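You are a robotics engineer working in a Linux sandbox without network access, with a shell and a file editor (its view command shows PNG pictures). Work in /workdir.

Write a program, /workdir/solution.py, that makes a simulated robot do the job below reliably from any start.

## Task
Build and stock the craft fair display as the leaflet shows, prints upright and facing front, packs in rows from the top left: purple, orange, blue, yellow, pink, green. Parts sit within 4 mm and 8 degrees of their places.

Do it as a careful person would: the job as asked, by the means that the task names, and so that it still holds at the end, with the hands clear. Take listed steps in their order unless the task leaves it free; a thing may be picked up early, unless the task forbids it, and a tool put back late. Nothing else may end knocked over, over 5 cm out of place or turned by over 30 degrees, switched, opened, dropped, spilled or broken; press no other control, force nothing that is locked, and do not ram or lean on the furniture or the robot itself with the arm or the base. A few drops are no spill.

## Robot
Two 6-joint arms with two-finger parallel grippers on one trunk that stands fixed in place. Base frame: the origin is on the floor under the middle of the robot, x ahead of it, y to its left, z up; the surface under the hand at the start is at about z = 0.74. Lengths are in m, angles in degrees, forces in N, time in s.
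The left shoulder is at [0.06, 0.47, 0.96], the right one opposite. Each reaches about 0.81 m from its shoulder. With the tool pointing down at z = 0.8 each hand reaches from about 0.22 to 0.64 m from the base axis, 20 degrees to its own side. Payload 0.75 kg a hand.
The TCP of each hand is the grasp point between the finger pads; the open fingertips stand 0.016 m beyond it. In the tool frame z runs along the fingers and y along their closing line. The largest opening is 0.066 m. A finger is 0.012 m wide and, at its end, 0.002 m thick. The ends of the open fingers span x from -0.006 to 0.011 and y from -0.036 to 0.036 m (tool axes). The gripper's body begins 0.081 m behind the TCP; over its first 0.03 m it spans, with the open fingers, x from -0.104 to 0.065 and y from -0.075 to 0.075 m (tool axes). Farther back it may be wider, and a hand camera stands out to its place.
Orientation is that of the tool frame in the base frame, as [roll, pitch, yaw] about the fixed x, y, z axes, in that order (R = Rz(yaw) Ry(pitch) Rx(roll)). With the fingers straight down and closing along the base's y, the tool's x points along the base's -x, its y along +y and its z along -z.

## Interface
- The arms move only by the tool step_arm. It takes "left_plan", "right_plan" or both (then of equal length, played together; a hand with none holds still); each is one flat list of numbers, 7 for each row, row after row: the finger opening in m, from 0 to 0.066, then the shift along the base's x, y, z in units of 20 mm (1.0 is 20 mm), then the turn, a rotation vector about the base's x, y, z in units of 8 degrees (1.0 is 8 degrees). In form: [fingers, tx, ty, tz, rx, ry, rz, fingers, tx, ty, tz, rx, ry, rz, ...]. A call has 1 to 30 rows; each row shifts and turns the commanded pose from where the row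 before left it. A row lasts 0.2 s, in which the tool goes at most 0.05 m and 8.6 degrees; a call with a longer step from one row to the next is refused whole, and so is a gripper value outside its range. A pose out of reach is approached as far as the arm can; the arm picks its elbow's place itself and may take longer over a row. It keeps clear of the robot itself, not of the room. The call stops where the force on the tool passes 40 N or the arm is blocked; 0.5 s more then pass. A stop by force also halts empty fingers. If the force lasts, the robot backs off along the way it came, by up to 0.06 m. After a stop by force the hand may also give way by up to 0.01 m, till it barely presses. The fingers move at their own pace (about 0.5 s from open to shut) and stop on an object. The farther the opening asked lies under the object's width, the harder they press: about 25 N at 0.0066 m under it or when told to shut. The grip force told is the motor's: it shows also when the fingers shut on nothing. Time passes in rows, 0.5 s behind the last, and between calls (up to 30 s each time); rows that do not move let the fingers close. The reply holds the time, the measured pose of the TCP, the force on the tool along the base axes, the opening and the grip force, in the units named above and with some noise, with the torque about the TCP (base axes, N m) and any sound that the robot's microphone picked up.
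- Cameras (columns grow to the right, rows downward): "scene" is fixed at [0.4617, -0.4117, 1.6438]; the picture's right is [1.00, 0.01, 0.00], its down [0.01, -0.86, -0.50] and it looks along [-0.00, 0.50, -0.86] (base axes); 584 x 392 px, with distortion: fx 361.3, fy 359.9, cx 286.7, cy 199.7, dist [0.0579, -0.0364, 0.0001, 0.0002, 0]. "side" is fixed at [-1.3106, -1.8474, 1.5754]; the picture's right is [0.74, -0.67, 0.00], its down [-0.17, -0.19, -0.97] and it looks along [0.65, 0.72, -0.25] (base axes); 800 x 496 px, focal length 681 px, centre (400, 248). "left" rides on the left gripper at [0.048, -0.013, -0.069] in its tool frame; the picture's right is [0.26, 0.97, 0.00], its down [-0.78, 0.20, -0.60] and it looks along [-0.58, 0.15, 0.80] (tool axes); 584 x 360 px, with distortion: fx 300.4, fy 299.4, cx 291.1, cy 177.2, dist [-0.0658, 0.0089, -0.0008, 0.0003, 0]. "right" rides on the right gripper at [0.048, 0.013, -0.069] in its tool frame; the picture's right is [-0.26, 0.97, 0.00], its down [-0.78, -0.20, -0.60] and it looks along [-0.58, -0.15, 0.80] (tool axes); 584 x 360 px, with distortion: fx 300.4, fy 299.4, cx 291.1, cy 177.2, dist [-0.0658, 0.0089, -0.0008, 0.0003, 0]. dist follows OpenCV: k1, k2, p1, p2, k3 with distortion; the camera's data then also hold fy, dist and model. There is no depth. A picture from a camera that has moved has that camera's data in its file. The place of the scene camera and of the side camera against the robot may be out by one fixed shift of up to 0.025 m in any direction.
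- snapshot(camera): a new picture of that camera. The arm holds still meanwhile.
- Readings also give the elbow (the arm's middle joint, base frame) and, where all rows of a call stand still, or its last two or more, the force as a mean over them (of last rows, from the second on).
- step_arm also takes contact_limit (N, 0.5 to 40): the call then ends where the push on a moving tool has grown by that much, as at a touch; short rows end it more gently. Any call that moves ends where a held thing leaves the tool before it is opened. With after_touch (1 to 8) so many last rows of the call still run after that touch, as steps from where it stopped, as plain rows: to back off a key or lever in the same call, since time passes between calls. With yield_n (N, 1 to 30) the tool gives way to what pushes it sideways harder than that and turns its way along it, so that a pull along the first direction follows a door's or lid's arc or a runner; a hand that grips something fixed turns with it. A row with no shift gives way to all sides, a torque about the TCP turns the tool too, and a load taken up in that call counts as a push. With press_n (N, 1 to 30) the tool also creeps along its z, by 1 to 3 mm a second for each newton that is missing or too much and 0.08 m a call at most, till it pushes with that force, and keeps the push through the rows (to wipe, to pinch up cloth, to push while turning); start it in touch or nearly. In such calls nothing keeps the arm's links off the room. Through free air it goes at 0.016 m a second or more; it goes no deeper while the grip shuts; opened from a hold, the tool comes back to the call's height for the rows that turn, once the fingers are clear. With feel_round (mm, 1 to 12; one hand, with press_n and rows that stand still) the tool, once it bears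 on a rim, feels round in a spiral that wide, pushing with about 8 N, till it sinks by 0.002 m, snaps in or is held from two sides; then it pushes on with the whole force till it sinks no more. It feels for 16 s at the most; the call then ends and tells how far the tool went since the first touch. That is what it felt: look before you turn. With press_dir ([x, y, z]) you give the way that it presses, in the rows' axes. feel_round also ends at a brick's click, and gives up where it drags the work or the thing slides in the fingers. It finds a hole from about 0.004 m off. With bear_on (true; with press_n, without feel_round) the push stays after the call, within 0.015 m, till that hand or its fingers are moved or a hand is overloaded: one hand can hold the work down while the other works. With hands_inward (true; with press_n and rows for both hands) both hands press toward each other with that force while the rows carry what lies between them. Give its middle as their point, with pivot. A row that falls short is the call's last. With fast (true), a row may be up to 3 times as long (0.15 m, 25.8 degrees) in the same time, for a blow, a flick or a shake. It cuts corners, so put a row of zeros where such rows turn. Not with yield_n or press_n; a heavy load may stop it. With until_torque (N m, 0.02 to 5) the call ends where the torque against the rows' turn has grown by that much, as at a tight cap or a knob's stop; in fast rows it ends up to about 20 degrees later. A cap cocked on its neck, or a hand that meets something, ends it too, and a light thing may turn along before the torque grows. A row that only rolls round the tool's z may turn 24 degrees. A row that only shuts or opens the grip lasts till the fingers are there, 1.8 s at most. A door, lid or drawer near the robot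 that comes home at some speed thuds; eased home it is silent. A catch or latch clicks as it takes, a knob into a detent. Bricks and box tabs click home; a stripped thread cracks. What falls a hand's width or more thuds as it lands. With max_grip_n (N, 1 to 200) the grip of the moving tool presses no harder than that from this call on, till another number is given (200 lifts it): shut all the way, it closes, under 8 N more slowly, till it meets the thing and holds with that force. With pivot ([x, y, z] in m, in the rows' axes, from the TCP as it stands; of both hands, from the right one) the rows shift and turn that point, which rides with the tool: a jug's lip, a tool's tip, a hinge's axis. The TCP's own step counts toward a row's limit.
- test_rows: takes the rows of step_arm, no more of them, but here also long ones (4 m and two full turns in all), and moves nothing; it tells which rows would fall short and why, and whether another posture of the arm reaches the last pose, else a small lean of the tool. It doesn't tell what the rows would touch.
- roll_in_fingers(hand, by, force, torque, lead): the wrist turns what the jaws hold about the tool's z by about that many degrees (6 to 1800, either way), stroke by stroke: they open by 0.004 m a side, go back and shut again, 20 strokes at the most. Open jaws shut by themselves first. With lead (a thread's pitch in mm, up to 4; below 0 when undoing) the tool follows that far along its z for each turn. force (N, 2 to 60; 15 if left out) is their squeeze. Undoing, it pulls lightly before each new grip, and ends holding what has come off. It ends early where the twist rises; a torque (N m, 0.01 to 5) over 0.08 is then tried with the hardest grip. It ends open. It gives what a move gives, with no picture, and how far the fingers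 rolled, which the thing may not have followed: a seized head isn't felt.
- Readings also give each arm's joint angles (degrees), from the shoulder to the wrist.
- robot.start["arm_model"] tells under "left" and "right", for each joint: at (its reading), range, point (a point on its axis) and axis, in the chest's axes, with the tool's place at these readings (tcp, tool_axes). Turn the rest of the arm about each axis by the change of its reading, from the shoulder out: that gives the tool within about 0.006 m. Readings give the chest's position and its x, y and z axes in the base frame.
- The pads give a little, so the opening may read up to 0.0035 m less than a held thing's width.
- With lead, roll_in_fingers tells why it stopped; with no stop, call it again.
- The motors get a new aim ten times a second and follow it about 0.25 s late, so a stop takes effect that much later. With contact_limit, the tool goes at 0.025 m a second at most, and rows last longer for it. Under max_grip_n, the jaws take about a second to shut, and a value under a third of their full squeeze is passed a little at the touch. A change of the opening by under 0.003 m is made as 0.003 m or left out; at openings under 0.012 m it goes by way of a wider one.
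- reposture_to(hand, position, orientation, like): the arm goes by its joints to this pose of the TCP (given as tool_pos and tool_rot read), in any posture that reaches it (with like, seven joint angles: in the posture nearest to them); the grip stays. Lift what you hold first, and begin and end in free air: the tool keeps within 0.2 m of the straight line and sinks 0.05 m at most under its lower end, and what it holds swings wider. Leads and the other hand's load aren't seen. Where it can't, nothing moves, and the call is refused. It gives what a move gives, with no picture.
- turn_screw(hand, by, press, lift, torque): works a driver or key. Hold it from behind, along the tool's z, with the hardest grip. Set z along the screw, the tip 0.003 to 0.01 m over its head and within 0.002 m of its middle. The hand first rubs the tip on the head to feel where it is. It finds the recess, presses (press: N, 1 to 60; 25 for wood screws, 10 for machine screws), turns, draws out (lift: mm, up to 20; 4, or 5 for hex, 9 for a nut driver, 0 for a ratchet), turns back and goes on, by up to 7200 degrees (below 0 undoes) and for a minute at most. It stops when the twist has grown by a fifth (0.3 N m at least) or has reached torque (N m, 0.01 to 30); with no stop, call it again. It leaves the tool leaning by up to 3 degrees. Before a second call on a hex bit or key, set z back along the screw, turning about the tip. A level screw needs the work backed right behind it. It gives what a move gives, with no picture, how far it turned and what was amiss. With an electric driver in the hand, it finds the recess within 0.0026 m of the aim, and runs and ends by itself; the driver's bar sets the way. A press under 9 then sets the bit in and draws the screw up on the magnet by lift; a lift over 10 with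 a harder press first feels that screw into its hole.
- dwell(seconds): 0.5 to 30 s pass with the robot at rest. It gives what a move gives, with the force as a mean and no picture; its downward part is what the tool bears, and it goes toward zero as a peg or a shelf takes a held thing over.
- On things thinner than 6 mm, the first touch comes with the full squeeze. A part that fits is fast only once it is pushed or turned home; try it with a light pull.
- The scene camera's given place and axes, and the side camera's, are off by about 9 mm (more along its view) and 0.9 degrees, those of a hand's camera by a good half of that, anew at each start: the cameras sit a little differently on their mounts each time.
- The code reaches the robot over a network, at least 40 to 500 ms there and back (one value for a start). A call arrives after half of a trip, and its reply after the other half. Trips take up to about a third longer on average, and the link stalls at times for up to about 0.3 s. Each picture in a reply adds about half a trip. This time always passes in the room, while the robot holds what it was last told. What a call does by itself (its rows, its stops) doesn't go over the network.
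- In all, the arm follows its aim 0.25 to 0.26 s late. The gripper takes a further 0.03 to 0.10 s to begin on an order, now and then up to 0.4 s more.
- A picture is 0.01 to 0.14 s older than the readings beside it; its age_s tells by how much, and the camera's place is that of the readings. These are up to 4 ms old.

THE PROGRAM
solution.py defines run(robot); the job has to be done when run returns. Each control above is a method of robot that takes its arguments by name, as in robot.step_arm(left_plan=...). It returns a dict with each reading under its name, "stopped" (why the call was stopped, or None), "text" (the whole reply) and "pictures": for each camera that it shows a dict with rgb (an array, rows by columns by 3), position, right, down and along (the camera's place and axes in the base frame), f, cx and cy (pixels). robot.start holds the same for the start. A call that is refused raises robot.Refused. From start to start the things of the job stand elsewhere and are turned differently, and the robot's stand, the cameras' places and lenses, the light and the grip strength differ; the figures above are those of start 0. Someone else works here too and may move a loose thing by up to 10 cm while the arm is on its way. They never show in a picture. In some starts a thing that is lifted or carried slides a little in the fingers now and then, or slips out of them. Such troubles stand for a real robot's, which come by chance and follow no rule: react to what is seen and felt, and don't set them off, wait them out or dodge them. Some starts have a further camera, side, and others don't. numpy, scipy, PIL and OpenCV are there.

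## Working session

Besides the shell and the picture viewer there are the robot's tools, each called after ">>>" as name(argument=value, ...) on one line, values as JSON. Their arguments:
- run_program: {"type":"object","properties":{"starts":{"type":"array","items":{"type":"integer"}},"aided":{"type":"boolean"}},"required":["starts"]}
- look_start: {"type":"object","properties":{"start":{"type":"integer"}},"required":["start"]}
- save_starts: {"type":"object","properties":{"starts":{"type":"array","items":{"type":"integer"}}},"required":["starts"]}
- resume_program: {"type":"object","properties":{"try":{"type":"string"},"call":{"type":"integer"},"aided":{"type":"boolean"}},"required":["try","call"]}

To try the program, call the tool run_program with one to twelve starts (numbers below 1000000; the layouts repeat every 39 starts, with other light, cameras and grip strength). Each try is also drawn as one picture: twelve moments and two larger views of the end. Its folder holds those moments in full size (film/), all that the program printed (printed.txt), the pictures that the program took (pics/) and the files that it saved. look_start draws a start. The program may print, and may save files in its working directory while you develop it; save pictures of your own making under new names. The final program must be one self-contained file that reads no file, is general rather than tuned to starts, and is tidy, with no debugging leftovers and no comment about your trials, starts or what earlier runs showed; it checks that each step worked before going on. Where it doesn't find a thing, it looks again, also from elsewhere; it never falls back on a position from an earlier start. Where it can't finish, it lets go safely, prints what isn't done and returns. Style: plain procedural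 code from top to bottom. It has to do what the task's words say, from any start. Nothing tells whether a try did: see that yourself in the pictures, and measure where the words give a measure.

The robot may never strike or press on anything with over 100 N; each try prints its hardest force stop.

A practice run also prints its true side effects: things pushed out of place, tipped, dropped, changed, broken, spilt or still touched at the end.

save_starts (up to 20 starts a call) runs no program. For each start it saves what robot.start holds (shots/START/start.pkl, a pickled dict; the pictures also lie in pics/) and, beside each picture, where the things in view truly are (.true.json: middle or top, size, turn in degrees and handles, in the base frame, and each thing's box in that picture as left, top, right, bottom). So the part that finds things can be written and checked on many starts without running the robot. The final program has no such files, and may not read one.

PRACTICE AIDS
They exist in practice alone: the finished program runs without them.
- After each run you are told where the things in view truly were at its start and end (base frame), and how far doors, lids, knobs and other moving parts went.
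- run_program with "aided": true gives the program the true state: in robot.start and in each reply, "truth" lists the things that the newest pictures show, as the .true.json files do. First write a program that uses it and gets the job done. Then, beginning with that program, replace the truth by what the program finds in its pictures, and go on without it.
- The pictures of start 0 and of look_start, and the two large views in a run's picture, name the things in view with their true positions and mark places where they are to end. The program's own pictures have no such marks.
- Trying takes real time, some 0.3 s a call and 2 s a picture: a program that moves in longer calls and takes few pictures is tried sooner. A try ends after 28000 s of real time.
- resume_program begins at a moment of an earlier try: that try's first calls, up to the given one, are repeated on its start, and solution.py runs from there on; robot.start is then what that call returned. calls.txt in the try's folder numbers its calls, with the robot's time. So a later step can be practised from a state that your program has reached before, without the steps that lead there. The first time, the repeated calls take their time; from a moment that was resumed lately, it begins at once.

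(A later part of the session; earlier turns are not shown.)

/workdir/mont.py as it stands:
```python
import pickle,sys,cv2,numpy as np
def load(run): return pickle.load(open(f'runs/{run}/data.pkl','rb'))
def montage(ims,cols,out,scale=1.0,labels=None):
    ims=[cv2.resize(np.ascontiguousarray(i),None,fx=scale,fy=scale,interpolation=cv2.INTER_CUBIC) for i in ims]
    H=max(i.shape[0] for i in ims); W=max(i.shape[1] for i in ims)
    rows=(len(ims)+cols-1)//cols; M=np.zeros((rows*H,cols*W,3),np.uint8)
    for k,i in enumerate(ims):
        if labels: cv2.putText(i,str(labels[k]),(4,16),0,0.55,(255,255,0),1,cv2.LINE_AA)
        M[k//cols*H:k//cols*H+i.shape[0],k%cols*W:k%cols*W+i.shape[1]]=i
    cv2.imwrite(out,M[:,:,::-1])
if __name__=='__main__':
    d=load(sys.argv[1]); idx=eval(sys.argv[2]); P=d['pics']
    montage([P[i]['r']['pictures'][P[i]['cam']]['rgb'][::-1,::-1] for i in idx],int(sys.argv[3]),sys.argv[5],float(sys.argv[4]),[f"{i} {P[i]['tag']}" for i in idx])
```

```bash
cd /workdir && cat tail.py && cat dev.py
```

```text
# ================================================================ DEV TAIL
import pickle, time, os, traceback, re
np.set_printoptions(precision=2, suppress=True, linewidth=200)
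DEV = Bag(f=None, clock=0, n=0, pics=[], calls=[], world=None, truth=None, t0=time.time(), looks=[], depth=0, drop=None, dropped=set())
def log(*a):
    print('%6.1f' % DEV.clock, *a, file=DEV.f, flush=True)
class Spy:
    def __init__(s, r): s.r, s.start, s.Refused = r, r.start, r.Refused
    def __getattr__(s, name):
        def call(**kw):
            t = time.time(); dropped = False
            if name == 'step_arm' and DEV.drop and DEV.drop[0] + '_plan' in kw:
                key = DEV.drop[0] + '_plan'; busy = np.flatnonzero(np.abs(np.reshape(kw[key], (-1, 7))[:, 1:]).max(1) > 0.05); n = len(busy)
                if n > DEV.drop[1] + 1 and busy[DEV.drop[1] + 1] < 26:
                    kw = {k: np.reshape(v, (-1, 7))[:busy[DEV.drop[1] + 1] + 1].copy() for k, v in kw.items()}
                    kw[key][-2:, 0] = min(0.066, DEV.drop[2] / 1000 + 0.016)
                    kw = {k: [float(x) for x in np.vstack([v, [[v[-1, 0]] + [0] * 6] * 3]).ravel()] for k, v in kw.items()}
                    DEV.drop, dropped = None, key
                else: DEV.drop[1] = max(DEV.drop[1] - n, 2)
            rep = getattr(s.r, name)(**kw); DEV.n += 1
            if dropped:
                rep = s.r.step_arm(**{dropped: [0.0] * 21}); rep['stopped'] = 'DEV DROP'
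            DEV.clock = rep.get('clock', DEV.clock); DEV.last = rep
            if 'truth' in rep: DEV.truth = rep['truth']
            DEV.calls.append((name, kw, {k: v for k, v in rep.items() if k != 'pictures'}, time.time() - t))
            if rep.get('stopped'): log('  STOPPED', rep['stopped'])
            for line in rep['text'].split('\n'):
                if not re.match(r'(clock|left_|right_|chest|left joints|right joints|stops so far|taken|stopped)', line): log('  TEXT', line[:200])
            return rep
        return call
def draw(view, scale=1.5):
    im = cv2.resize(np.clip(view.rgb, 0, 255).astype(np.uint8), None, fx=scale, fy=scale, interpolation=cv2.INTER_CUBIC)
    s = edge_samples(view, [k for k, it in enumerate(view.items) if len(it.shape.p)], 4)
    if len(s.p):
        wh, we = edge_candidates(view, s, 3, 2); ok = (we * np.exp(-.5 * (wh / .5) ** 2)).sum(1) > .1
        for p, o in zip(s.pixel, ok):
            x, y = ((p + .5) * scale - .5); cv2.circle(im, (int(x * 16), int(y * 16)), 14, (0, 255, 0) if o else (255, 0, 0), -1, cv2.LINE_AA, 4)
    return np.ascontiguousarray(im[::-1, ::-1])
def snapshot_state(world):
    return dict(base=world.base.T, arms=[{k: (v if k not in ('part',) else (v and v.name)) for k, v in vars(a).items() if k not in ('rows', 'stated_mounts')} for a in world.arms],
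                parts=[dict(name=p.name, sort=p.sort, state=p.state, colour=p.colour, ways=p.ways, seen=p.seen, home=p.home and Bag(goal=p.home.goal, state=p.home.state, rests_on=[]), chain=p.chain, node=p.node) for p in world.parts])
_hand_view = hand_view
def hand_view(world, arm):
    v = _hand_view(world, arm); DEV.pics.append((DEV.n, arm.name, v.rgb.astype(np.uint8), v.lens, arm.q.copy(), arm.width)); return v
_look = look
def look(world, arms, parts=(), tries=30, **kw):
    before = pickle.dumps(snapshot_state(world)); old = [pose_of(p) for p in parts]; tools = [a.node.T for a in arms]; t = time.process_time()
    m = _look(world, arms, parts, tries, **kw); t = time.process_time() - t
    DEV.looks.append(dict(n=DEV.n, arms=[a.name for a in arms], parts=[p.name for p in parts], before=before, after=pickle.dumps(snapshot_state(world)), pics=list(range(len(DEV.pics) - len(arms), len(DEV.pics))), truth=DEV.truth))
    out = ['  look#%d n%d' % (len(DEV.looks) - 1, DEV.n), '%.1fs' % t, 'known %.2f/%d' % share_found(m, known_names(world) - {p.name for p in parts})]
    for a, T in zip(arms, tools): out += [a.name[0], to_six(inv(T) @ a.node.T).round(1)]
    log(*out)
    for p in on_table(world):
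        if refutes(m, p): log('       REFUTED', p.name, p.state, '%.2f/%d' % share_found(m, [p.name]))
    for p, T in zip(parts, old):
        log('      ', p.name, p.state, '%.2f/%d' % share_found(m, [p.name]), 'at', to_six(pose_of(p)).round(1), 'moved', to_six(inv(T) @ pose_of(p)).round(1), *(['slip', to_six(p.node.T).round(1)] if p.state == 'held' else []), *([p.ways.round()] if len(p.ways) > 1 and p is parts[0] else []))
    return m
_play = play
def play(world, touching=()):
    want = {a.name: (a.plan[-1], len(a.rows)) for a in world.arms if a.rows}
    r = _play(world, touching)
    for a in world.arms:
        if a.name in want:
            q, n = want[a.name]; T = tool_at(a, q)
            log('    play n%d' % DEV.n, a.name[0], n, 'at', a.node.T[:3, 3].round(1), 'miss', (a.node.T - T)[:3, 3].round(1), 'dq', (a.q - q).round(2), 'w %.1f' % a.width, 'F', np.array(DEV.last[a.name + '_ft_force']))
    return r
def gs(g): T = g.T[0]; return 'lean%d sink%d w%d p%s a%s c%s' % (to_six(g.lean)[4], g.sink, g.width[0], put(T, PAD).round().astype(int), T[:3, 2].round(2), T[:3, 0].round(2))
def traced(name, describe):
    f = globals()[name]
    def g(*a, **kw):
        log(name.upper(), describe(*a, **kw), 'real %.0f' % (time.time() - DEV.t0))
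        try: return f(*a, **kw)
        except Setback as e: log('SETBACK in', name, e); raise
    globals()[name] = g
_pick_up = pick_up
def pick_up(world, plan):
    _pick_up(world, plan); job = next(j for j in DEV.jobs if not j.part)
    if DROPS(DEV.seed, [j.name for j in DEV.jobs].index(job.name)) and job.name not in DEV.dropped and plan.part.sort == job.sort:
        DEV.dropped.add(job.name); DEV.drop = [plan.arm.name, int(DEV.rng.integers(2, 11)), plan.arm.width]; log('WILL DROP', plan.part.name, DEV.drop)
class Enough(BaseException): pass
_do_job = do_job
def do_job(world, jobs, job):
    if [j.name for j in jobs].index(job.name) >= JOB_LIMIT: raise Enough
    return _do_job(world, jobs, job)
traced('do_job', lambda w, js, j: j.name)
traced('pick_up', lambda w, p: '%s %s cost %.1f %s' % (p.part.name, p.arm.name, p.cost, gs(p.grip)))
traced('hand_over', lambda w, p: '%s at %s' % (gs(p.taken), to_six(p.meeting).round()))
traced('put_in', lambda w, a, j, way: '%s %s to %s' % (a.name, gs(held_grip(a)), j.goal[:3, 3].round()))
traced('put_back', lambda w, js: '')
traced('get_clear', lambda w: '')
_find_route = find_route
def find_route(arm, goal, obstacles):
    r = _find_route(arm, goal, obstacles)
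    if r[1] > 0: log('  SHORT', arm.name, '%.1f' % r[1])
    return r
_take_stock = take_stock
def take_stock(world, jobs, views=None):
    log('TAKE_STOCK'); t = time.process_time(); _take_stock(world, jobs, views)
    log('  stock %.0fs' % (time.process_time() - t), [(p.name, p.state, p.colour) for p in world.parts if p.state == 'missing' or (p.sort == 'pack' and DEV.n < 60)])
    for p in world.parts:
        if p.state == 'loose' or (p.state == 'placed' and not p.job): log('       ', p.name, p.state, pose_of(p)[:3, 3].round(1), Rotation.from_matrix(pose_of(p)[:3, :3]).as_euler('yxz', degrees=True).round(1))
_follow_base = follow_base
def follow_base(world, jobs, views):
    was = world.base.T; _follow_base(world, jobs, views)
    if world.base.T is not was: log('  BASE MOVED', to_six(world.base.T).round(1))
traced('look_round', lambda w, v, p: p.name)
_make_world = make_world
def make_world(robot):
    DEV.world = _make_world(robot); return DEV.world
_make_jobs = make_jobs
def make_jobs():
    DEV.jobs = _make_jobs(); return DEV.jobs
_run = run
def run(robot):
    DEV.f = open('log.txt', 'w'); DEV.truth0 = DEV.truth = robot.start.get('truth'); DEV.t0 = time.time()
    DEV.seed = int(abs(sum(robot.start['left_tool_pos']) + 7 * sum(robot.start['right_tool_pos'])) * 1e4); DEV.rng = np.random.default_rng(DEV.seed)
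    try: _run(Spy(robot))
    except Enough: print('enough')
    except Exception: print(traceback.format_exc()[-1200:]); log(traceback.format_exc())
    for a in DEV.world.arms: log(a.name, 'errors', a.errors[6:], 'mount', to_six(inv(a.mount.T0) @ a.mount.T), 'board', to_six(a.shoulder @ inv(a.base)))
    pics = [(n, name, cv2.imencode('.png', rgb)[1], lens, q, w) for n, name, rgb, lens, q, w in DEV.pics]
    pickle.dump(dict(pics=pics, calls=DEV.calls, looks=DEV.looks, truth0=DEV.truth0), open('data.pkl', 'wb'))
    print('sim %.0f s, real %.0f s, cpu %.0f s, from %s, calls %d, done %d' % (DEV.clock, time.time() - DEV.t0, time.process_time(), time.strftime('%H:%M:%S', time.gmtime(DEV.t0)), DEV.n, sum(bool(j.part) for j in DEV.jobs)))
import pickle,json,time,glob,sys
import numpy as np
np.set_printoptions(precision=2,suppress=True,linewidth=200)
def src(*names):
    return ''.join(open(f).read() for n in names for f in sorted(glob.glob(f'/workdir/src/{n}*.py')))
from mont import montage,load
def draw(view,scale=2,names=None,crop=None,flip=True):
    im=cv2.resize(np.clip(view.rgb,0,255).astype(np.uint8),None,fx=scale,fy=scale,interpolation=cv2.INTER_CUBIC)
    ch=[k for k,it in enumerate(view.items) if len(it.shape.p) and (names is None or it.name in names)]
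    s=edge_samples(view,ch,3)
    if len(s.p):
        wh,we=edge_candidates(view,s,3,2); ok=(we*np.exp(-.5*(wh/.5)**2)).sum(1)>.1
        for p,o in zip(s.pixel,ok):
            x,y=((p+.5)*scale-.5); cv2.circle(im,(int(x*16),int(y*16)),14,(0,255,0) if o else (255,0,0),-1,cv2.LINE_AA,4)
    if flip: im=im[::-1,::-1]
    if crop: im=im[int(crop[1]*scale):int(crop[3]*scale),int(crop[0]*scale):int(crop[2]*scale)]
    return np.ascontiguousarray(im)
def camT(p): 
    U,_,V=np.linalg.svd(np.c_[p['right'],p['down'],p['along']]); return frame(np.array(p['position'])*1000,U@V)
def rectify(view,origin,u,v,w,h,res):
    a,b=np.meshgrid(np.arange(w*res)/res,np.arange(h*res)/res)
    P=np.array(origin)+a[...,None]*np.array(u)+b[...,None]*np.array(v)
    pc=put(inv(chain_frame(view.chain)),P); px=project(view,pc).astype(np.float32)
    im=cv2.remap(view.rgb,px[...,0],px[...,1],cv2.INTER_CUBIC); im[pc[...,2]<10]=0
    return np.clip(im,0,255).astype(np.uint8)
def ticks(im,u0,du,v0,dv,res,stepmm=10):
    im=np.ascontiguousarray(im);H,W=im.shape[:2]
    for k in range(-1000,1000,stepmm):
        x=(k-u0)/du*res
        if 0<=x<W: 
            cv2.putText(im,str(k),(int(x)+2,12),0,.38,(255,255,0),1)
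            for j in range(-1000,1000,stepmm):
                y=(j-v0)/dv*res
                if 0<=y<H: cv2.drawMarker(im,(int(round(x)),int(round(y))),(0,255,255),cv2.MARKER_CROSS,5,1)
        y=(k-v0)/dv*res
        if 0<=y<H: cv2.putText(im,str(k),(2,int(y)-2),0,.38,(255,255,0),1)
    return im
```

```bash
cd /workdir && grep -v "play n" runs/044_start43/log.txt | sed -n '/DROPPED pack 3/,/RESULT pack 3/p' | cut -c1-190 | head -90
```

```text
 190.8 DROPPED pack 3 from 54.638961190224286
 192.3    the pack 3 has slipped out
 192.3 GET_CLEAR  real 474
 192.3 TAKE_STOCK
 195.2   look#27 n83 0.2s known 0.92/404 l [-0.4 -0.3 -0.  -0.  -0.1  0. ]
 195.2   look#28 n84 0.2s known 0.90/771 r [ 0.5  0.2 -0.5 -0.   0.  -0. ]
 201.9   look#29 n86 0.2s known 0.86/349 l [ 0.2 -0.1 -0.1  0.   0.2 -0. ]
 201.9   look#30 n87 0.2s known 0.84/603 r [-0.2  0.1 -0.2 -0.  -0.1  0.1]
 201.9 LOOK_ROUND pack 3 real 500
 208.7   look#31 n89 0.2s known 0.91/503 l [-0.1 -0.4  0.1  0.  -0.   0.1]
 213.2   look#32 n91 0.2s known 0.93/816 l [ 0.5  0.6  0.  -0.1 -0.  -0.1]
 216.3   look#33 n93 0.2s known 0.92/619 l [ 0.3  0.2  0.2 -0.  -0.  -0. ]
 223.8   look#34 n95 0.2s known 0.93/810 r [ 0.   0.1 -0.4 -0.  -0.   0.1]
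 226.4   look#35 n97 0.2s known 0.93/830 r [-0.2  0.2 -0.3  0.1 -0.   0. ]
 232.2   look#36 n99 0.2s known 0.95/745 r [-0.2 -1.1  0.1  0.   0.1 -0. ]
 236.0   look#37 n101 0.2s known 0.93/797 r [ 0.8 -1.   0.9  0.   0.2  0. ]
 267.6   look#38 n103 0.2s known 0.98/124 l [-0.3 -0.1  0.4  0.  -0.1  0.1]
 267.6   look#39 n104 0.1s known 0.99/298 r [ 0.7 -0.8  0.7 -0.1  0.1 -0.1]
 274.3   look#40 n106 0.1s known 0.99/234 l [-0.3 -0.4 -0.4  0.2 -0.1  0.1]
 274.3   look#41 n107 0.1s known 0.98/335 r [ 0.9 -0.5  0.5 -0.1  0.2 -0. ]
 279.4   look#42 n109 0.2s known 0.99/361 l [-0.7  0.2 -0.3 -0.2 -0.1 -0.1]
 305.9   look#43 n111 0.2s known 0.98/210 l [-0.1 -0.4  0.2 -0.1 -0.1 -0.1]
 305.9   look#44 n112 0.2s known 0.92/755 r [ 0.2 -0.9  0.6 -0.   0.  -0. ]
 311.0   look#45 n114 0.1s known 0.97/292 l [-0.3  0.2 -0.4 -0.1 -0.  -0.1]
 311.0   look#46 n115 0.2s known 0.91/670 r [ 1.2 -0.8 -0.3 -0.1  0.1 -0. ]
 311.0   stock 88s []
 311.0         pack 3 loose [ -79.6 -255.7   -0.5] [-74.3   5.7 178.8]
 311.0         shelf 1 loose [-145.7  315.1    0.4] [  0.1   0.1 165.3]
 311.0         shelf 2 loose [ 49.9 355.    0.3] [-0.4  0.   0.4]
 311.0         shelf 3 loose [128.1 388.1  -0.2] [  0.4  -0.1 175.3]
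 311.0         sign placed [ 86.1 311.    1. ] [-0.7 -0.3 -0. ]
 311.0         spray loose [-130.8 -164.8   -0.3] [  -0.     0.  -169.8]
 311.0 PICK_UP pack 3 right cost 37.2 lean0 sink7 w60 p[11  0 16] a[-1.  0. -0.] c[-0.  0.  1.] real 758
 344.1   look#47 n117 1.6s known 0.91/336 r [ 0.5 -0.2  0.2 -0.2  0.1 -0. ]
 344.1        pack 3 loose 0.80/44 at [ -49.2 -225.7    1.3   59.7  -77.6   79. ] moved [ -3.5 -30.3  30.  -91.2  -4.5   0.6] [-40.  -6. -44.  -4. -44. -44. -44. -44.]
 344.1        spray loose 1.00/34 at [-131.4 -164.7   -0.2   -0.1   -0.  -170.1] moved [ 0.6 -0.2  0.1 -0.  -0.1 -0.2]
 344.1 SETBACK in pick_up the pack 3 needs another grip
 344.1 GET_CLEAR  real 792
 344.1 TAKE_STOCK
 349.4   look#48 n119 0.2s known 1.00/284 l [-0.2  0.1 -0.  -0.1  0.  -0.2]
 349.4   look#49 n120 0.2s known 0.93/753 r [ 0.9 -0.6 -0.7 -0.1  0.1  0.1]
 354.7   look#50 n122 0.2s known 1.00/278 l [-0.2 -0.   0.1 -0.1 -0.1 -0.1]
 354.7   look#51 n123 0.2s known 0.88/625 r [ 0.7 -0.9 -0.2 -0.   0.2  0. ]
 358.7   look#52 n125 0.2s known 0.91/826 r [ 0.6 -0.8  0.  -0.1  0.1  0. ]
 358.7   stock 7s []
 358.7         pack 3 loose [ -49.9 -223.9    2.6] [-84.5 -13.5  89.7]
 358.7         shelf 1 loose [-145.3  314.9    0.6] [  1.1   0.3 165.2]
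 358.7         shelf 2 loose [ 49.9 355.    0.3] [-0.3 -0.2  0.2]
 358.7         shelf 3 loose [128.1 388.1  -0.2] [  0.4  -0.1 175.3]
 358.7         sign placed [ 86.1 311.    1. ] [-0.7 -0.3 -0. ]
 358.7         spray loose [-131.3 -164.9   -1.5] [  -0.3    0.1 -169.5]
 358.7 GET_CLEAR  real 836
 358.7 TAKE_STOCK
 369.1   look#53 n127 0.2s known 0.99/322 l [-0.1 -0.1  0.  -0.1 -0.  -0.2]
 369.1   look#54 n128 0.2s known 0.94/796 r [ 0.7 -0.5 -0.3 -0.   0.1  0. ]
 376.0   look#55 n130 0.1s known 0.96/316 l [-0.3 -0.1 -0.3 -0.2 -0.1 -0.1]
 376.0   look#56 n131 0.2s known 0.94/741 r [-0.8 -0.5 -0.4  0.1  0.1  0.1]
 379.8   look#57 n133 0.2s known 0.95/707 r [-1.1  0.  -0.5  0.1 -0.   0.1]
 379.8   stock 7s []
 379.8         pack 3 loose [ -49.9 -223.9    2.6] [-84.5 -13.5  89.7]
 379.8         shelf 1 loose [-145.9  314.4    1.5] [  0.2   0.6 165.2]
 379.8         shelf 2 loose [ 49.9 355.2   0.2] [-0.5 -0.1  0.3]
 379.8         shelf 3 loose [128.1 388.2  -0.3] [ -0.   -0.1 175.2]
 379.8         sign placed [ 86.1 311.    1. ] [-0.7 -0.3 -0. ]
 379.8         spray loose [-131.2 -164.8    0.1] [  -0.3   -0.2 -169.7]
 379.8 GET_CLEAR  real 872
 379.8 TAKE_STOCK
 389.0   look#58 n135 0.2s known 0.93/344 l [ 0.2 -0.3 -0.2 -0.1 -0.1  0. ]
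 389.0   look#59 n136 0.2s known 0.93/669 r [-0.3 -0.   0.5 -0.1 -0.  -0.1]
 393.6   look#60 n138 0.1s known 1.00/136 l [-0.2  0.2 -0.2 -0.2 -0.2 -0. ]
 393.6   look#61 n139 0.2s known 0.91/624 r [ 0.5 -0.   0.4 -0.2  0.  -0. ]
 398.1   look#62 n141 0.2s known 0.88/737 r [ 0.5  0.2 -0.2  0.   0.  -0. ]
 398.1   stock 6s []
 398.1         pack 3 loose [ -49.9 -223.9    2.6] [-84.5 -13.5  89.7]
 398.1         shelf 1 loose [-145.9  315.     0.5] [ -0.   -0.  165.3]
 398.1         shelf 2 loose [ 49.9 354.9   0.2] [-0.4 -0.2  0.3]
 398.1         shelf 3 loose [128.  387.8  -0.1] [  0.1   0.2 175.2]
 398.1         sign placed [ 86.1 311.    1. ] [-0.7 -0.3 -0. ]
 398.1         spray loose [-130.9 -164.5    0. ] [   0.    -0.4 -170.2]
 398.1 GET_CLEAR  real 906
 398.1 TAKE_STOCK
 404.9   look#63 n143 0.2s known 0.89/371 l [-0.2  0.  -0.2 -0.1 -0.1 -0.1]
 404.9   look#64 n144 0.2s known 0.91/749 r [-0.3  0.2  0.1  0.  -0.1  0. ]
 409.1   look#65 n146 0.2s known 0.98/329 l [ 0.1  0.2 -0.  -0.2 -0.  -0. ]
 409.1   look#66 n147 0.2s known 0.90/775 r [ 0.4  0.4  0.1 -0.1 -0.   0. ]
 409.1   stock 4s []
 409.1         pack 3 loose [ -49.3 -223.5    3.3] [-83.5 -13.8  90.7]
 409.1         shelf 1 loose [-148.3  315.6    0.8] [ -6.5   0.2 165.3]
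 409.1         shelf 2 loose [ 49.8 354.8   0.4] [-0.3 -0.2  0.3]
 409.1         shelf 3 loose [128.2 388.2  -0.4] [  0.2   0.2 175.2]
```

```bash
cd /workdir && nproc && free -g | head -2 && ls runs | sed 's/_.*//' | sort | uniq -c | tail -15 && grep -l DROPPED runs/*/log.txt | wc -l && cat src/20_shape.py | sed -n 1,174p
```

```text
2
               total        used        free      shared  buff/cache   available
Mem:               3           0           3           0           0           3
     12 030
     12 031
      6 032
      4 033
     12 034
     12 035
      2 036
      1 037
      1 038
      1 039
      2 040
      2 041
      1 042
      1 043
     12 044
16

# ---------------------------------------------------------------- shapes: convex solids and edges

SPACING = 1.5
DARK, MIXED, LIGHT, WOODEN = -1, 0, 1, 2


def around(middle, half):
    return middle - half, middle + half


def corners(x, y, z):
    return np.array(list(itertools.product(x, y, z)), float)


def edge(a, b, n1, n2, dark=(0, 0, 0), lift=(0, 0, 0), rule=0, runs_on=0):
    """An edge between two faces. dark points to its darker side, if known; lift leads out of the solid.
    rule 0: seen with either face; 1: with the first; 2: with the first while the second is turned away;
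    3: with just one of them, as the outline of a round thing is; 4: a printed line, seen unless the view grazes it.
    runs_on: how far a curve goes on beyond its ends."""
    return np.r_[a, b, unit(n1), unit(n2), dark, lift, rule, runs_on].astype(float)


def prism_edges(profile, axis, lo, hi):
    """Edges of a counter-clockwise profile drawn out along an axis; the profile uses the two other axes."""
    u, v = [np.eye(3)[i] for i in range(3) if i != axis]
    w = np.eye(3)[axis]
    points = [a * u + b * v for a, b in profile]
    normals = []
    for a, b in zip(points, points[1:] + points[:1]):
        normals.append(unit(((b - a) @ v) * u - ((b - a) @ u) * v))
    out = []
    for i, (a, b) in enumerate(zip(points, points[1:] + points[:1])):
        out.append(edge(a + lo * w, b + lo * w, normals[i], -w))
        out.append(edge(a + hi * w, b + hi * w, normals[i], w))
        if normals[i] @ normals[i - 1] < 0.5:
            out.append(edge(a + lo * w, a + hi * w, normals[i], normals[i - 1]))
    return out


def box_edges(x, y, z):
    return prism_edges([(x[0], y[0]), (x[1], y[0]), (x[1], y[1]), (x[0], y[1])], 2, *z)


def slot_edges(x, y, top, chamfer):
    """The rim of a chamfered slot in a level face."""
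    out = []
    ring = np.array([(x[0], y[0], top), (x[1], y[0], top), (x[1], y[1], top), (x[0], y[1], top)], float)
    for a, b in zip(ring, np.roll(ring, -1, 0)):
        inward = np.cross(Z, unit(b - a))
        slope = inward + Z
        out.append(edge(a - chamfer * Z, b - chamfer * Z, slope, inward, inward, chamfer * Z, rule=1))
        out.append(edge(a - chamfer * inward, b - chamfer * inward, Z, slope, inward, rule=2))
    return out


def circle(radius, z=0, count=24):
    return turn(Z, (np.arange(count) + 0.5) * 360 / count)[:, :, 0] * radius + z * Z


def round_edges(rings):
    """The outline of a round thing that is given as a row of rings of points."""
    rings = np.array(rings)
    a, b, c, d = rings[:-1], np.roll(rings[:-1], -1, 1), np.roll(rings[1:], -1, 1), rings[1:]
    faces = np.cross(c - a, d - b)
    rows = [(a, d, faces, np.roll(faces, 1, 1)), (a[1:], b[1:], faces[1:], faces[:-1])]
    return [edge(*e, rule=3, runs_on=9) for row in rows for e in np.concatenate(row, -1).reshape(-1, 4, 3)]


def print_edges(x, outline, runs_on):
    """The outline of a patch on a front face at x: in y and z, counter-clockwise round a light one."""
    points = np.c_[np.full(len(outline), x), outline[:, :2]]
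    return [edge(a, b, -X, -X, np.cross(unit(b - a), X), rule=4, runs_on=runs_on) for a, b in zip(points, np.roll(points, -1, 0))]


def make_shape(solids, edges, tone):
    """solids: the corner points of each convex piece."""
    hulls = [np.unique(ConvexHull(s).equations.round(5), axis=0) for s in solids]
    planes = np.tile([0, 0, 1, -1e6], (len(hulls), max(map(len, hulls)), 1)).astype(np.float32)
    for row, hull in zip(planes, hulls):
        row[:len(hull)] = hull
    edges = np.array(edges).reshape(-1, 20)
    size = length(edges[:, 3:6] - edges[:, :3])
    count = np.maximum(1, np.round(size / SPACING)).astype(int)
    index = np.repeat(np.arange(len(edges)), count)
    share = (np.arange(len(index)) - np.repeat(np.cumsum(count) - count, count) + 0.5) / count[index]
    e = edges[index]
    points = np.vstack(solids)
    centre = (points.min(0) + points.max(0)) / 2
    return Bag(solids=solids, planes=planes, tone=tone, centre=centre, half=points.max(0) - centre,
               radius=length(points - centre).max(),
               p=e[:, :3] + share[:, None] * (e[:, 3:6] - e[:, :3]), along=unit(e[:, 3:6] - e[:, :3]),
               end=np.minimum(share, 1 - share) * size[index] + e[:, 19], n1=e[:, 6:9], n2=e[:, 9:12],
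               dark=e[:, 12:15], lift=e[:, 15:18] + 0.25 * unit(e[:, 6:9] + e[:, 9:12]), rule=e[:, 18])


def block(x, y, z, tone, more=()):
    return make_shape([corners(x, y, z)], box_edges(x, y, z) + list(more), tone)


def ray_hits(shape, origin, rays):
    """For each ray origin + t * ray, the t at which it enters the shape (inf if it misses)."""
    out = np.full(len(rays), np.inf)
    to = shape.centre - origin
    ahead = np.maximum(unit(rays) @ to, 0)
    near = np.flatnonzero(to @ to - ahead ** 2 < shape.radius ** 2)
    if len(near):
        normals = shape.planes[..., :3]
        rate = (normals.reshape(-1, 3) @ rays[near].T.astype(np.float32)).reshape(*normals.shape[:2], -1)
        rate[np.abs(rate) < 1e-7] = 1e-7
        t = -(normals @ origin + shape.planes[..., 3]).astype(np.float32)[..., None] / rate
        enter = np.where(rate < 0, t, -np.inf).max(1)
        leave = np.where(rate > 0, t, np.inf).min(1)
        out[near] = np.where((enter < leave) & (enter > 0), enter, np.inf).min(0)
    return out


def distance_to(shape, points):
    """Signed distance of points from a shape; near its corners it comes out a little short."""
    heights = shape.planes[..., :3].reshape(-1, 3) @ points.reshape(-1, 3).T.astype(np.float32)
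    heights = heights.reshape(*shape.planes.shape[:2], -1) + shape.planes[..., 3:]
    return heights.max(1).min(0).reshape(points.shape[:-1])


def box_distance(shape, points):
    return length(np.maximum(np.abs(points - shape.centre) - shape.half, 0))


def skin(solids, spacing):
    """Points all over the solids, those on corners and edges preferred."""
    rims, faces = [], []
    for solid in solids:
        for triangle in solid[ConvexHull(solid).simplices]:
            n = int(1.5 * length(triangle - np.roll(triangle, 1, 0)).max() / spacing) + 1
            i, j = np.triu_indices(n + 1)
            weights = np.c_[i, j - i, n - j] / n
            rims.append(weights[weights.min(1) == 0] @ triangle)
            faces.append(weights @ triangle)
    points = np.vstack(list(solids) + rims + faces)
    first = np.unique(np.round(points / spacing), axis=0, return_index=True)[1]
    return points[np.union1d(first, np.arange(sum(map(len, solids))))]


def make_cloud(points):
    """Points in small bundles, so that most of them need not be looked at singly."""
    groups = [points]
    while len(groups[0]) > 24:
        groups = [half for g in groups for half in np.array_split(g[np.argsort(g[:, np.ptp(g, axis=0).argmax()])], 2)]
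    bundles = np.array([np.resize(g, (max(map(len, groups)), 3)) for g in groups])
    centres, centre = (bundles.min(1) + bundles.max(1)) / 2, (points.min(0) + points.max(0)) / 2
    return Bag(bundles=bundles, centres=centres, radii=length(bundles - centres[:, None]).max(1),
               centre=centre, radius=length(points - centre).max())


def close_in(room, cloud, frames, obstacles):
    """Lower room to the distance from the obstacles of the cloud, set at each of the frames."""
    middles = put(frames, cloud.centre)
    for shape, T in obstacles:
        to_shape = inv(T)
        rows = np.flatnonzero((box_distance(shape, put(to_shape, middles)) - cloud.radius < room) & (room > 0))
        if not len(rows):
            continue
        F = to_shape @ frames[rows]
        centres = put(F, cloud.centres)
        i, k = np.nonzero(box_distance(shape, centres) - cloud.radii < room[rows, None])
        if not len(i):
            continue
        rough = distance_to(shape, centres[i, k])
        np.minimum.at(room, rows[i], rough + cloud.radii[k])
        near = (rough - cloud.radii[k] < room[rows[i]]) & (room[rows[i]] > 0)
        if near.any():
            i, k = i[near], k[near]
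            np.minimum.at(room, rows[i], distance_to(shape, put(F[i], cloud.bundles[k])).min(1))
```

```bash
cd /workdir && cat src/80_skill.py
```

```text
# ---------------------------------------------------------------- handling

def move(world, touching=()):
    """Play the queued rows. A stop or a lost part is a setback."""
    stopped = play(world, touching)
    for arm in world.arms:
        if arm.part and arm.width < 0.5 * arm.held_width:
            part, arm.grip_width = let_go(arm, 'missing'), None
            raise Setback(f'the {part.name} has slipped out')
    if stopped:
        raise Setback(f'stopped: {stopped}')


def line_up(world, arm, T, miss, tries=4):
    """Correct the tool toward T till miss() is about 1 or less. Tells whether nothing was in the way."""
    for k in range(tries):
        if miss() < 1 + 0.25 * k:
            break
        was = arm.node.T
        glide(arm, T, 6)
        move(world)
        shift, swing = gap(T, arm.node.T)
        if shift + swing > 12 - 2 * k or (k and gap(was, arm.node.T)[0] < 0.15 * (shift - 3)):
            forget_push(arm)
            return False
    return True


def take_hold(arm, part, grip):
    """Note that the part rides on the arm now; the pads have centred it and set it square to them."""
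    nominal = inv(grip.T[0] @ frame(PAD))
    slip = to_six(inv(arm.node.T @ frame(PAD)) @ pose_of(part) @ inv(nominal)) * [1, 0, 1, 0, 1, 0]
    part.node, part.state = node(from_six(slip)), 'held'
    part.chain = [arm.node, node(frame(PAD)), part.node, node(nominal)]
    arm.part, arm.held_width = part, arm.width


def let_go(arm, state):
    part, arm.part = arm.part, None
    set_down(part, pose_of(part), state)
    return part


def stand_off(arm, T, width, obstacles, least=BACK):
    """How far behind the grip T the hand is clear without passing a tight spot, and how wide its fingers can open there."""
    backs = np.arange(BACK, 115, 12.0)
    q = joints_for(arm, np.array([drawn_back(T, back) for back in backs]))
    narrow, wide = (room_for(arm, q, obstacles, 18, opening) for opening in (opening_for(width), WIDE_OPEN))
    usable = np.cumprod(np.r_[True, (np.isfinite(posture_cost(q)) & (narrow > np.clip(narrow[0] - 1, 2.5, 12)))[1:]])
    k = np.argmax(usable * (100 + narrow + 4 * (wide > 14) - 0.06 * np.abs(backs - least)))
    return backs[k], WIDE_OPEN if wide[k] > 14 else opening_for(width)


def go_empty(world, arm, goal, opening, then=()):
    """Queue a move of an empty hand; its fingers open further only at the end."""
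    arm.opening = min(arm.opening, opening)
    travel(world, arm, goal, then)
    arm.opening = opening
    for row in arm.rows[-2:]:
        row[0] = opening / 1000
    pause(arm, 1)


def close_on(world, arm, part, grip):
    """Put the open fingers round the part and shut them; leaning ones rise a little, so that it can roll straight.
    Tells whether they have stopped on it."""
    T, width = pose_of(part) @ grip.lean @ grip.T[0], grip.width[0]
    tips, spare = corners((-5, 10), (0,), (-5, 16)), opening_for(width) - width
    arm.grip_width = width
    set_opening(arm, opening_for(width), 1)
    for aim, step, allowed, tries in [(drawn_back(T, 27), 12, [3, np.clip(spare / 4, 1.2, 2.5), 6], 3),
                                      (T, 8, [2, min(spare / 5, 1.2), 2], 2 + 2 * bool(grip.sink))]:
        def miss():
            return (np.abs((put(arm.node.T, tips) - put(aim, tips)) @ T[:3, :3]) / allowed).max()

        glide(arm, aim, step)
        move(world)
        if not line_up(world, arm, aim, miss, tries):
            return False
    if grip.sink:
        glide(arm, drawn_back(T, -grip.sink), 3)
        move(world, [arm])
    set_opening(arm, 0, 2)
    move(world, [arm])
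    if arm.width > width + 1 and gap(grip.lean, np.eye(4))[1] > 1:
        glide(arm, raised(arm.node.T, 4), 2)
        move(world, [arm])
    return -4 < arm.width - width < 3 and arm.width > 0.8


def back_off(world, arm):
    """Open the fingers and draw them straight back till they are clear."""
    width, other, arm.grip_width = arm.grip_width, other_arm(world, arm), None
    set_opening(arm, opening_for(width), 2)
    move(world, [arm])
    back = stand_off(arm, arm.node.T, width, standing(world) + swept_by(other, [other.q]))[0]
    glide(arm, drawn_back(arm.node.T, back), 12)
    move(world)


def come_near(world, plan):
    """Bring the hand to a stand before the part, and check from there that the planned grip still suits."""
    arm, part, grip = plan.arm, plan.part, plan.grip
    T, lift = pose_of(part) @ grip.lean @ grip.T[0], lift_for(part)
    back, opening = stand_off(arm, T, grip.width[0], standing(world), BACK + 12)
    go_empty(world, arm, joints_for(arm, drawn_back(T, back)), opening, [joints_for(arm, T)])
    move(world)
    nearby = [p for p in on_table(world) if p.state == 'loose' and p is not part
              and distance_to(p.kind.bulk, put(inv(pose_of(p)) @ T, PAD)) < 180]
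    was, m = pose_of(part), look(world, [arm], [part] + nearby)
    if not sees(m, part):
        set_down(part, was, part.state)
        if not m or world.effort < 2 * (part.state != 'stored') + 2 * refutes(m, part):
            raise Setback(f'the {part.name} is not seen where it was')
    if world.effort < 2 and any(refutes(m, p) for p in nearby):
        raise Setback('something has been moved')
    cost = station_costs(arm, part.kind, grip, pose_of(part), lift, standing(world, part))[0][0]
    shift, swing = gap(T, pose_of(part) @ grip.lean @ grip.T[0])
    if swing > 30 or (shift + swing / 3 > 1.5 and cost > 3 * plan.cost + 20):
        raise Setback(f'the {part.name} needs another grip')


def pick_up(world, plan):
    arm, part, lift = plan.arm, plan.part, lift_for(plan.part)
    come_near(world, plan)
    if not close_on(world, arm, part, plan.grip):
        raise Setback(f'the grip on the {part.name} has missed')
    take_hold(arm, part, plan.grip)
    glide(arm, raised(arm.node.T, lift), 8)
    move(world)


def slide(world, plan):
    """Press the shut fingertips on the part, and slide it by the planned shift; the soft arm trails its aim."""
    arm, part = plan.arm, plan.part
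    come_near(world, plan)
    pose, T = pose_of(part), plan.grip.T[0]
    set_opening(arm, 0, 1)
    glide(arm, pose @ T)
    move(world)
    if line_up(world, arm, pose @ T, lambda: gap(pose @ T, arm.node.T)[0] / 2):
        down = -(POISE + PRESS) * plan.up
        for shift, step in [(down, 4), (down + plan.shift + TRAIL * unit(plan.shift), 6), (plan.shift, 4)]:
            glide(arm, pose @ frame(shift) @ T, step)
            pause(arm, 2)
        move(world, [arm])
        set_down(part, pose @ frame(plan.shift), 'loose')
    glide(arm, drawn_back(arm.node.T, BACK))
    move(world)


def hand_over(world, plan):
    giver, taker, part, grip = plan.arm, other_arm(world, plan.arm), plan.part, plan.taken
    T, meeting = plan.meeting @ grip.T[0], joints_for(giver, plan.meeting @ inv(in_hand(giver)))
    back, opening = stand_off(taker, T, grip.width[0], standing(world) + swept_by(giver, [meeting]), BACK + 24)
    travel(world, giver, meeting, [meeting])
    go_empty(world, taker, joints_for(taker, drawn_back(T, back)), opening)
    move(world)
    if not sees(look(world, [taker, giver], [part]), part):
        raise Setback(f'the {part.name} is not seen in the hand')
    if gap(plan.meeting, pose_of(part))[1] > 30 or hands_room(giver, held_grip(giver), grip)[0] < 2:
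        raise Setback(f'the {part.name} has slid too far to be handed over')
    if not close_on(world, taker, part, grip):
        raise Setback(f'the other hand has missed the {part.name}')
    let_go(giver, 'held')
    take_hold(taker, part, grip)
    back_off(world, giver)


def aim_of(job):
    """The job's goal, shifted as far as what it rests on stands off its own place."""
    shifts = [np.zeros(3)] * (not job.rests_on)
    for under in job.rests_on:
        point, half = job.goal[:3, 3].copy(), under.part.kind.shape.half[1]
        point[1] = np.clip(point[1], *around(under.goal[1, 3], half))
        shifts.append(put(pose_of(under.part) @ inv(under.goal), point) - point)
    return frame(np.mean(shifts, 0) * [1, 1, 0]) @ job.goal


def way_round(part, goal):
    """Of the part's equal ways round, the pose that is nearest to the goal."""
    return min((pose_of(part) @ spin(2, t) for t in part.kind.turns), key=lambda T: gap(T, goal)[1])


def in_place(part, job):
    points, T = np.vstack([part.kind.seat, part.kind.shape.centre]), way_round(part, job.goal)
    return length(put(T, points) - put(job.goal, points)).max() < 3.8 and gap(T, job.goal)[1] < 7


def watch_post(world, watcher, points, others, frontal):
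    """A posture from which an empty hand's camera sees the points; with frontal, from the front if it can."""
    for (steep, wide), (near, far) in itertools.product([(50, 45)] * frontal + [(80, 126)], [(130, 230), (230, 380)]):
        q = find_view(world, watcher, points, near, far, others, (15, steep), heading=(-wide, wide))
        if q is not None:
            return q
    raise Setback('no place to look from')


def put_in(world, arm, job, way):
    """Lower the held part into its place while the other hand watches, let go, and look how it sits."""
    part, kind, watcher = arm.part, arm.part.kind, other_arm(world, arm)
    supports = [under.part for under in job.rests_on]
    gates = [0] if job.state == 'loose' else kind.gates

    def tool_for(height):
        return raised(aim_of(job), height) @ spin(2, way) @ inv(in_hand(arm))

    def observe(touching=()):
        was, m = pose_of(part), look(world, [watcher, arm], [part] + supports, touching=touching)
        if gap(was, pose_of(part))[1] > 30:
            raise Setback(f'the {part.name} is held another way round')
        if not touching and any(refutes(m, p) for p in supports):
            raise Setback(f'what the {part.name} is to rest on is not in its place')
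        if not touching and not stretch_for(arm, np.array([tool_for(0), tool_for(gates[0] + HOVER)]))[1].all():
            raise Setback(f'the {part.name} has slid too far for the arm to reach its place')
        return sees(m, part, 0.55)

    def miss():
        return put(pose_of(part) @ spin(2, -way), kind.seat) - put(aim_of(job), kind.seat)

    def lower(T, touching=()):
        glide(arm, T, 4)
        move(world, touching)

    def come_down():
        """Line the part up on its way down to the first gate. Tells whether nothing was in its way."""
        for height, step, allowed in ((HOVER, 10, 1.6), (11, 4, 2), (5, 4, 0.9)):
            glide(arm, tool_for(gates[0] + height), step)
            move(world)
            if not line_up(world, arm, tool_for(gates[0] + height - 1), lambda: np.abs(miss()[:, :2]).max() / allowed, 3):
                return False
        return True

    def pass_gate(gate):
        nudge = np.zeros(3)
        for radius in (0, 0, 1.5, 0, 2.5):
            T = frame(nudge) @ tool_for(max(gate - 7, -2.5))
            if radius:
                add_rows(arm, joints_for(arm, frame(radius * turn(Z, np.arange(1, 9) * 60.0) @ X) @ T))
            lower(T, [arm])
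            if miss()[:, 2].mean() < max(gate - 4, 1.8):
                return True
            nudge = np.clip(nudge - 0.8 * miss().mean(0) * [1, 1, 0], -3, 3)
        return False

    def seated(lenient):
        """Whether the part is down; with lenient, a bar that is well into its notches is left to settle."""
        aside, high = np.abs(miss()[:, :2]).max(), miss()[:, 2]
        return ((aside < 4.5 and high.max() < max(gates[-1] - 4, 2.2))
                or (lenient and len(gates) > 1 and aside < 2 and high.mean() < gates[-1] - 0.5))

    above = tool_for(gates[0] + HOVER)
    poses = [stand_by(arm, above, standing(world)), above, tool_for(0), drawn_back(tool_for(0), BACK)]
    stops = list(joints_for(arm, np.array(poses)))
    points = put(raised(job.goal, gates[0] + 4), np.vstack([kind.seat, kind.shape.centre]))
    post = watch_post(world, watcher, points, swept_by(arm, stops), part.sort in PRINTED and len(part.ways) > 1)
    travel(world, arm, stops[0], stops, post)
    go_empty(world, watcher, post, WIDE_OPEN)
    move(world)
    for attempt in range(4):
        if not observe():
            raise Setback(f'the {part.name} is not seen in the hand')
        if come_down() and all(pass_gate(gate) for gate in gates) and miss()[:, 2].mean() > 1.8:
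            lower(tool_for(-2), [arm])
        if observe([arm]) and seated(attempt > 0):
            break
        forget_push(arm)
        glide(arm, raised(arm.node.T, gates[0] + HOVER + 6 - miss()[:, 2].min()), 8)
        move(world)
    else:
        raise Setback(f'the {part.name} does not go in')
    if miss()[:, 2].min() > 2.5:
        lower(tool_for(-1), [arm])
    let_go(arm, job.state)
    set_down(part, way_round(part, job.goal), job.state)
    back_off(world, arm)
    m = look(world, [watcher, arm], [part] + supports)
    if job.state != 'loose' and not (sees(m, part, 0.55) and in_place(part, job)):
        raise Setback(f'the {part.name} does not sit right')


def get_clear(world):
    """After a setback: take open fingers off what they are round, and lift what is held clear of the rest."""
    for arm in world.arms:
        arm.rows, arm.plan = [], [arm.q]
    for arm in world.arms:
        if arm.grip_width and not arm.part:
            back_off(world, arm)
    for arm in world.arms:
        if arm.part:
            lifts, room = np.arange(0, 70, 6.0), np.full(12, 10.0)
            close_in(room, arm.part.kind.cloud, frame(lifts[:, None] * Z) @ pose_of(arm.part), standing(world))
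            if room.argmax():
                glide(arm, raised(arm.node.T, lifts[room.argmax()] + 6), 8)
                move(world)
```

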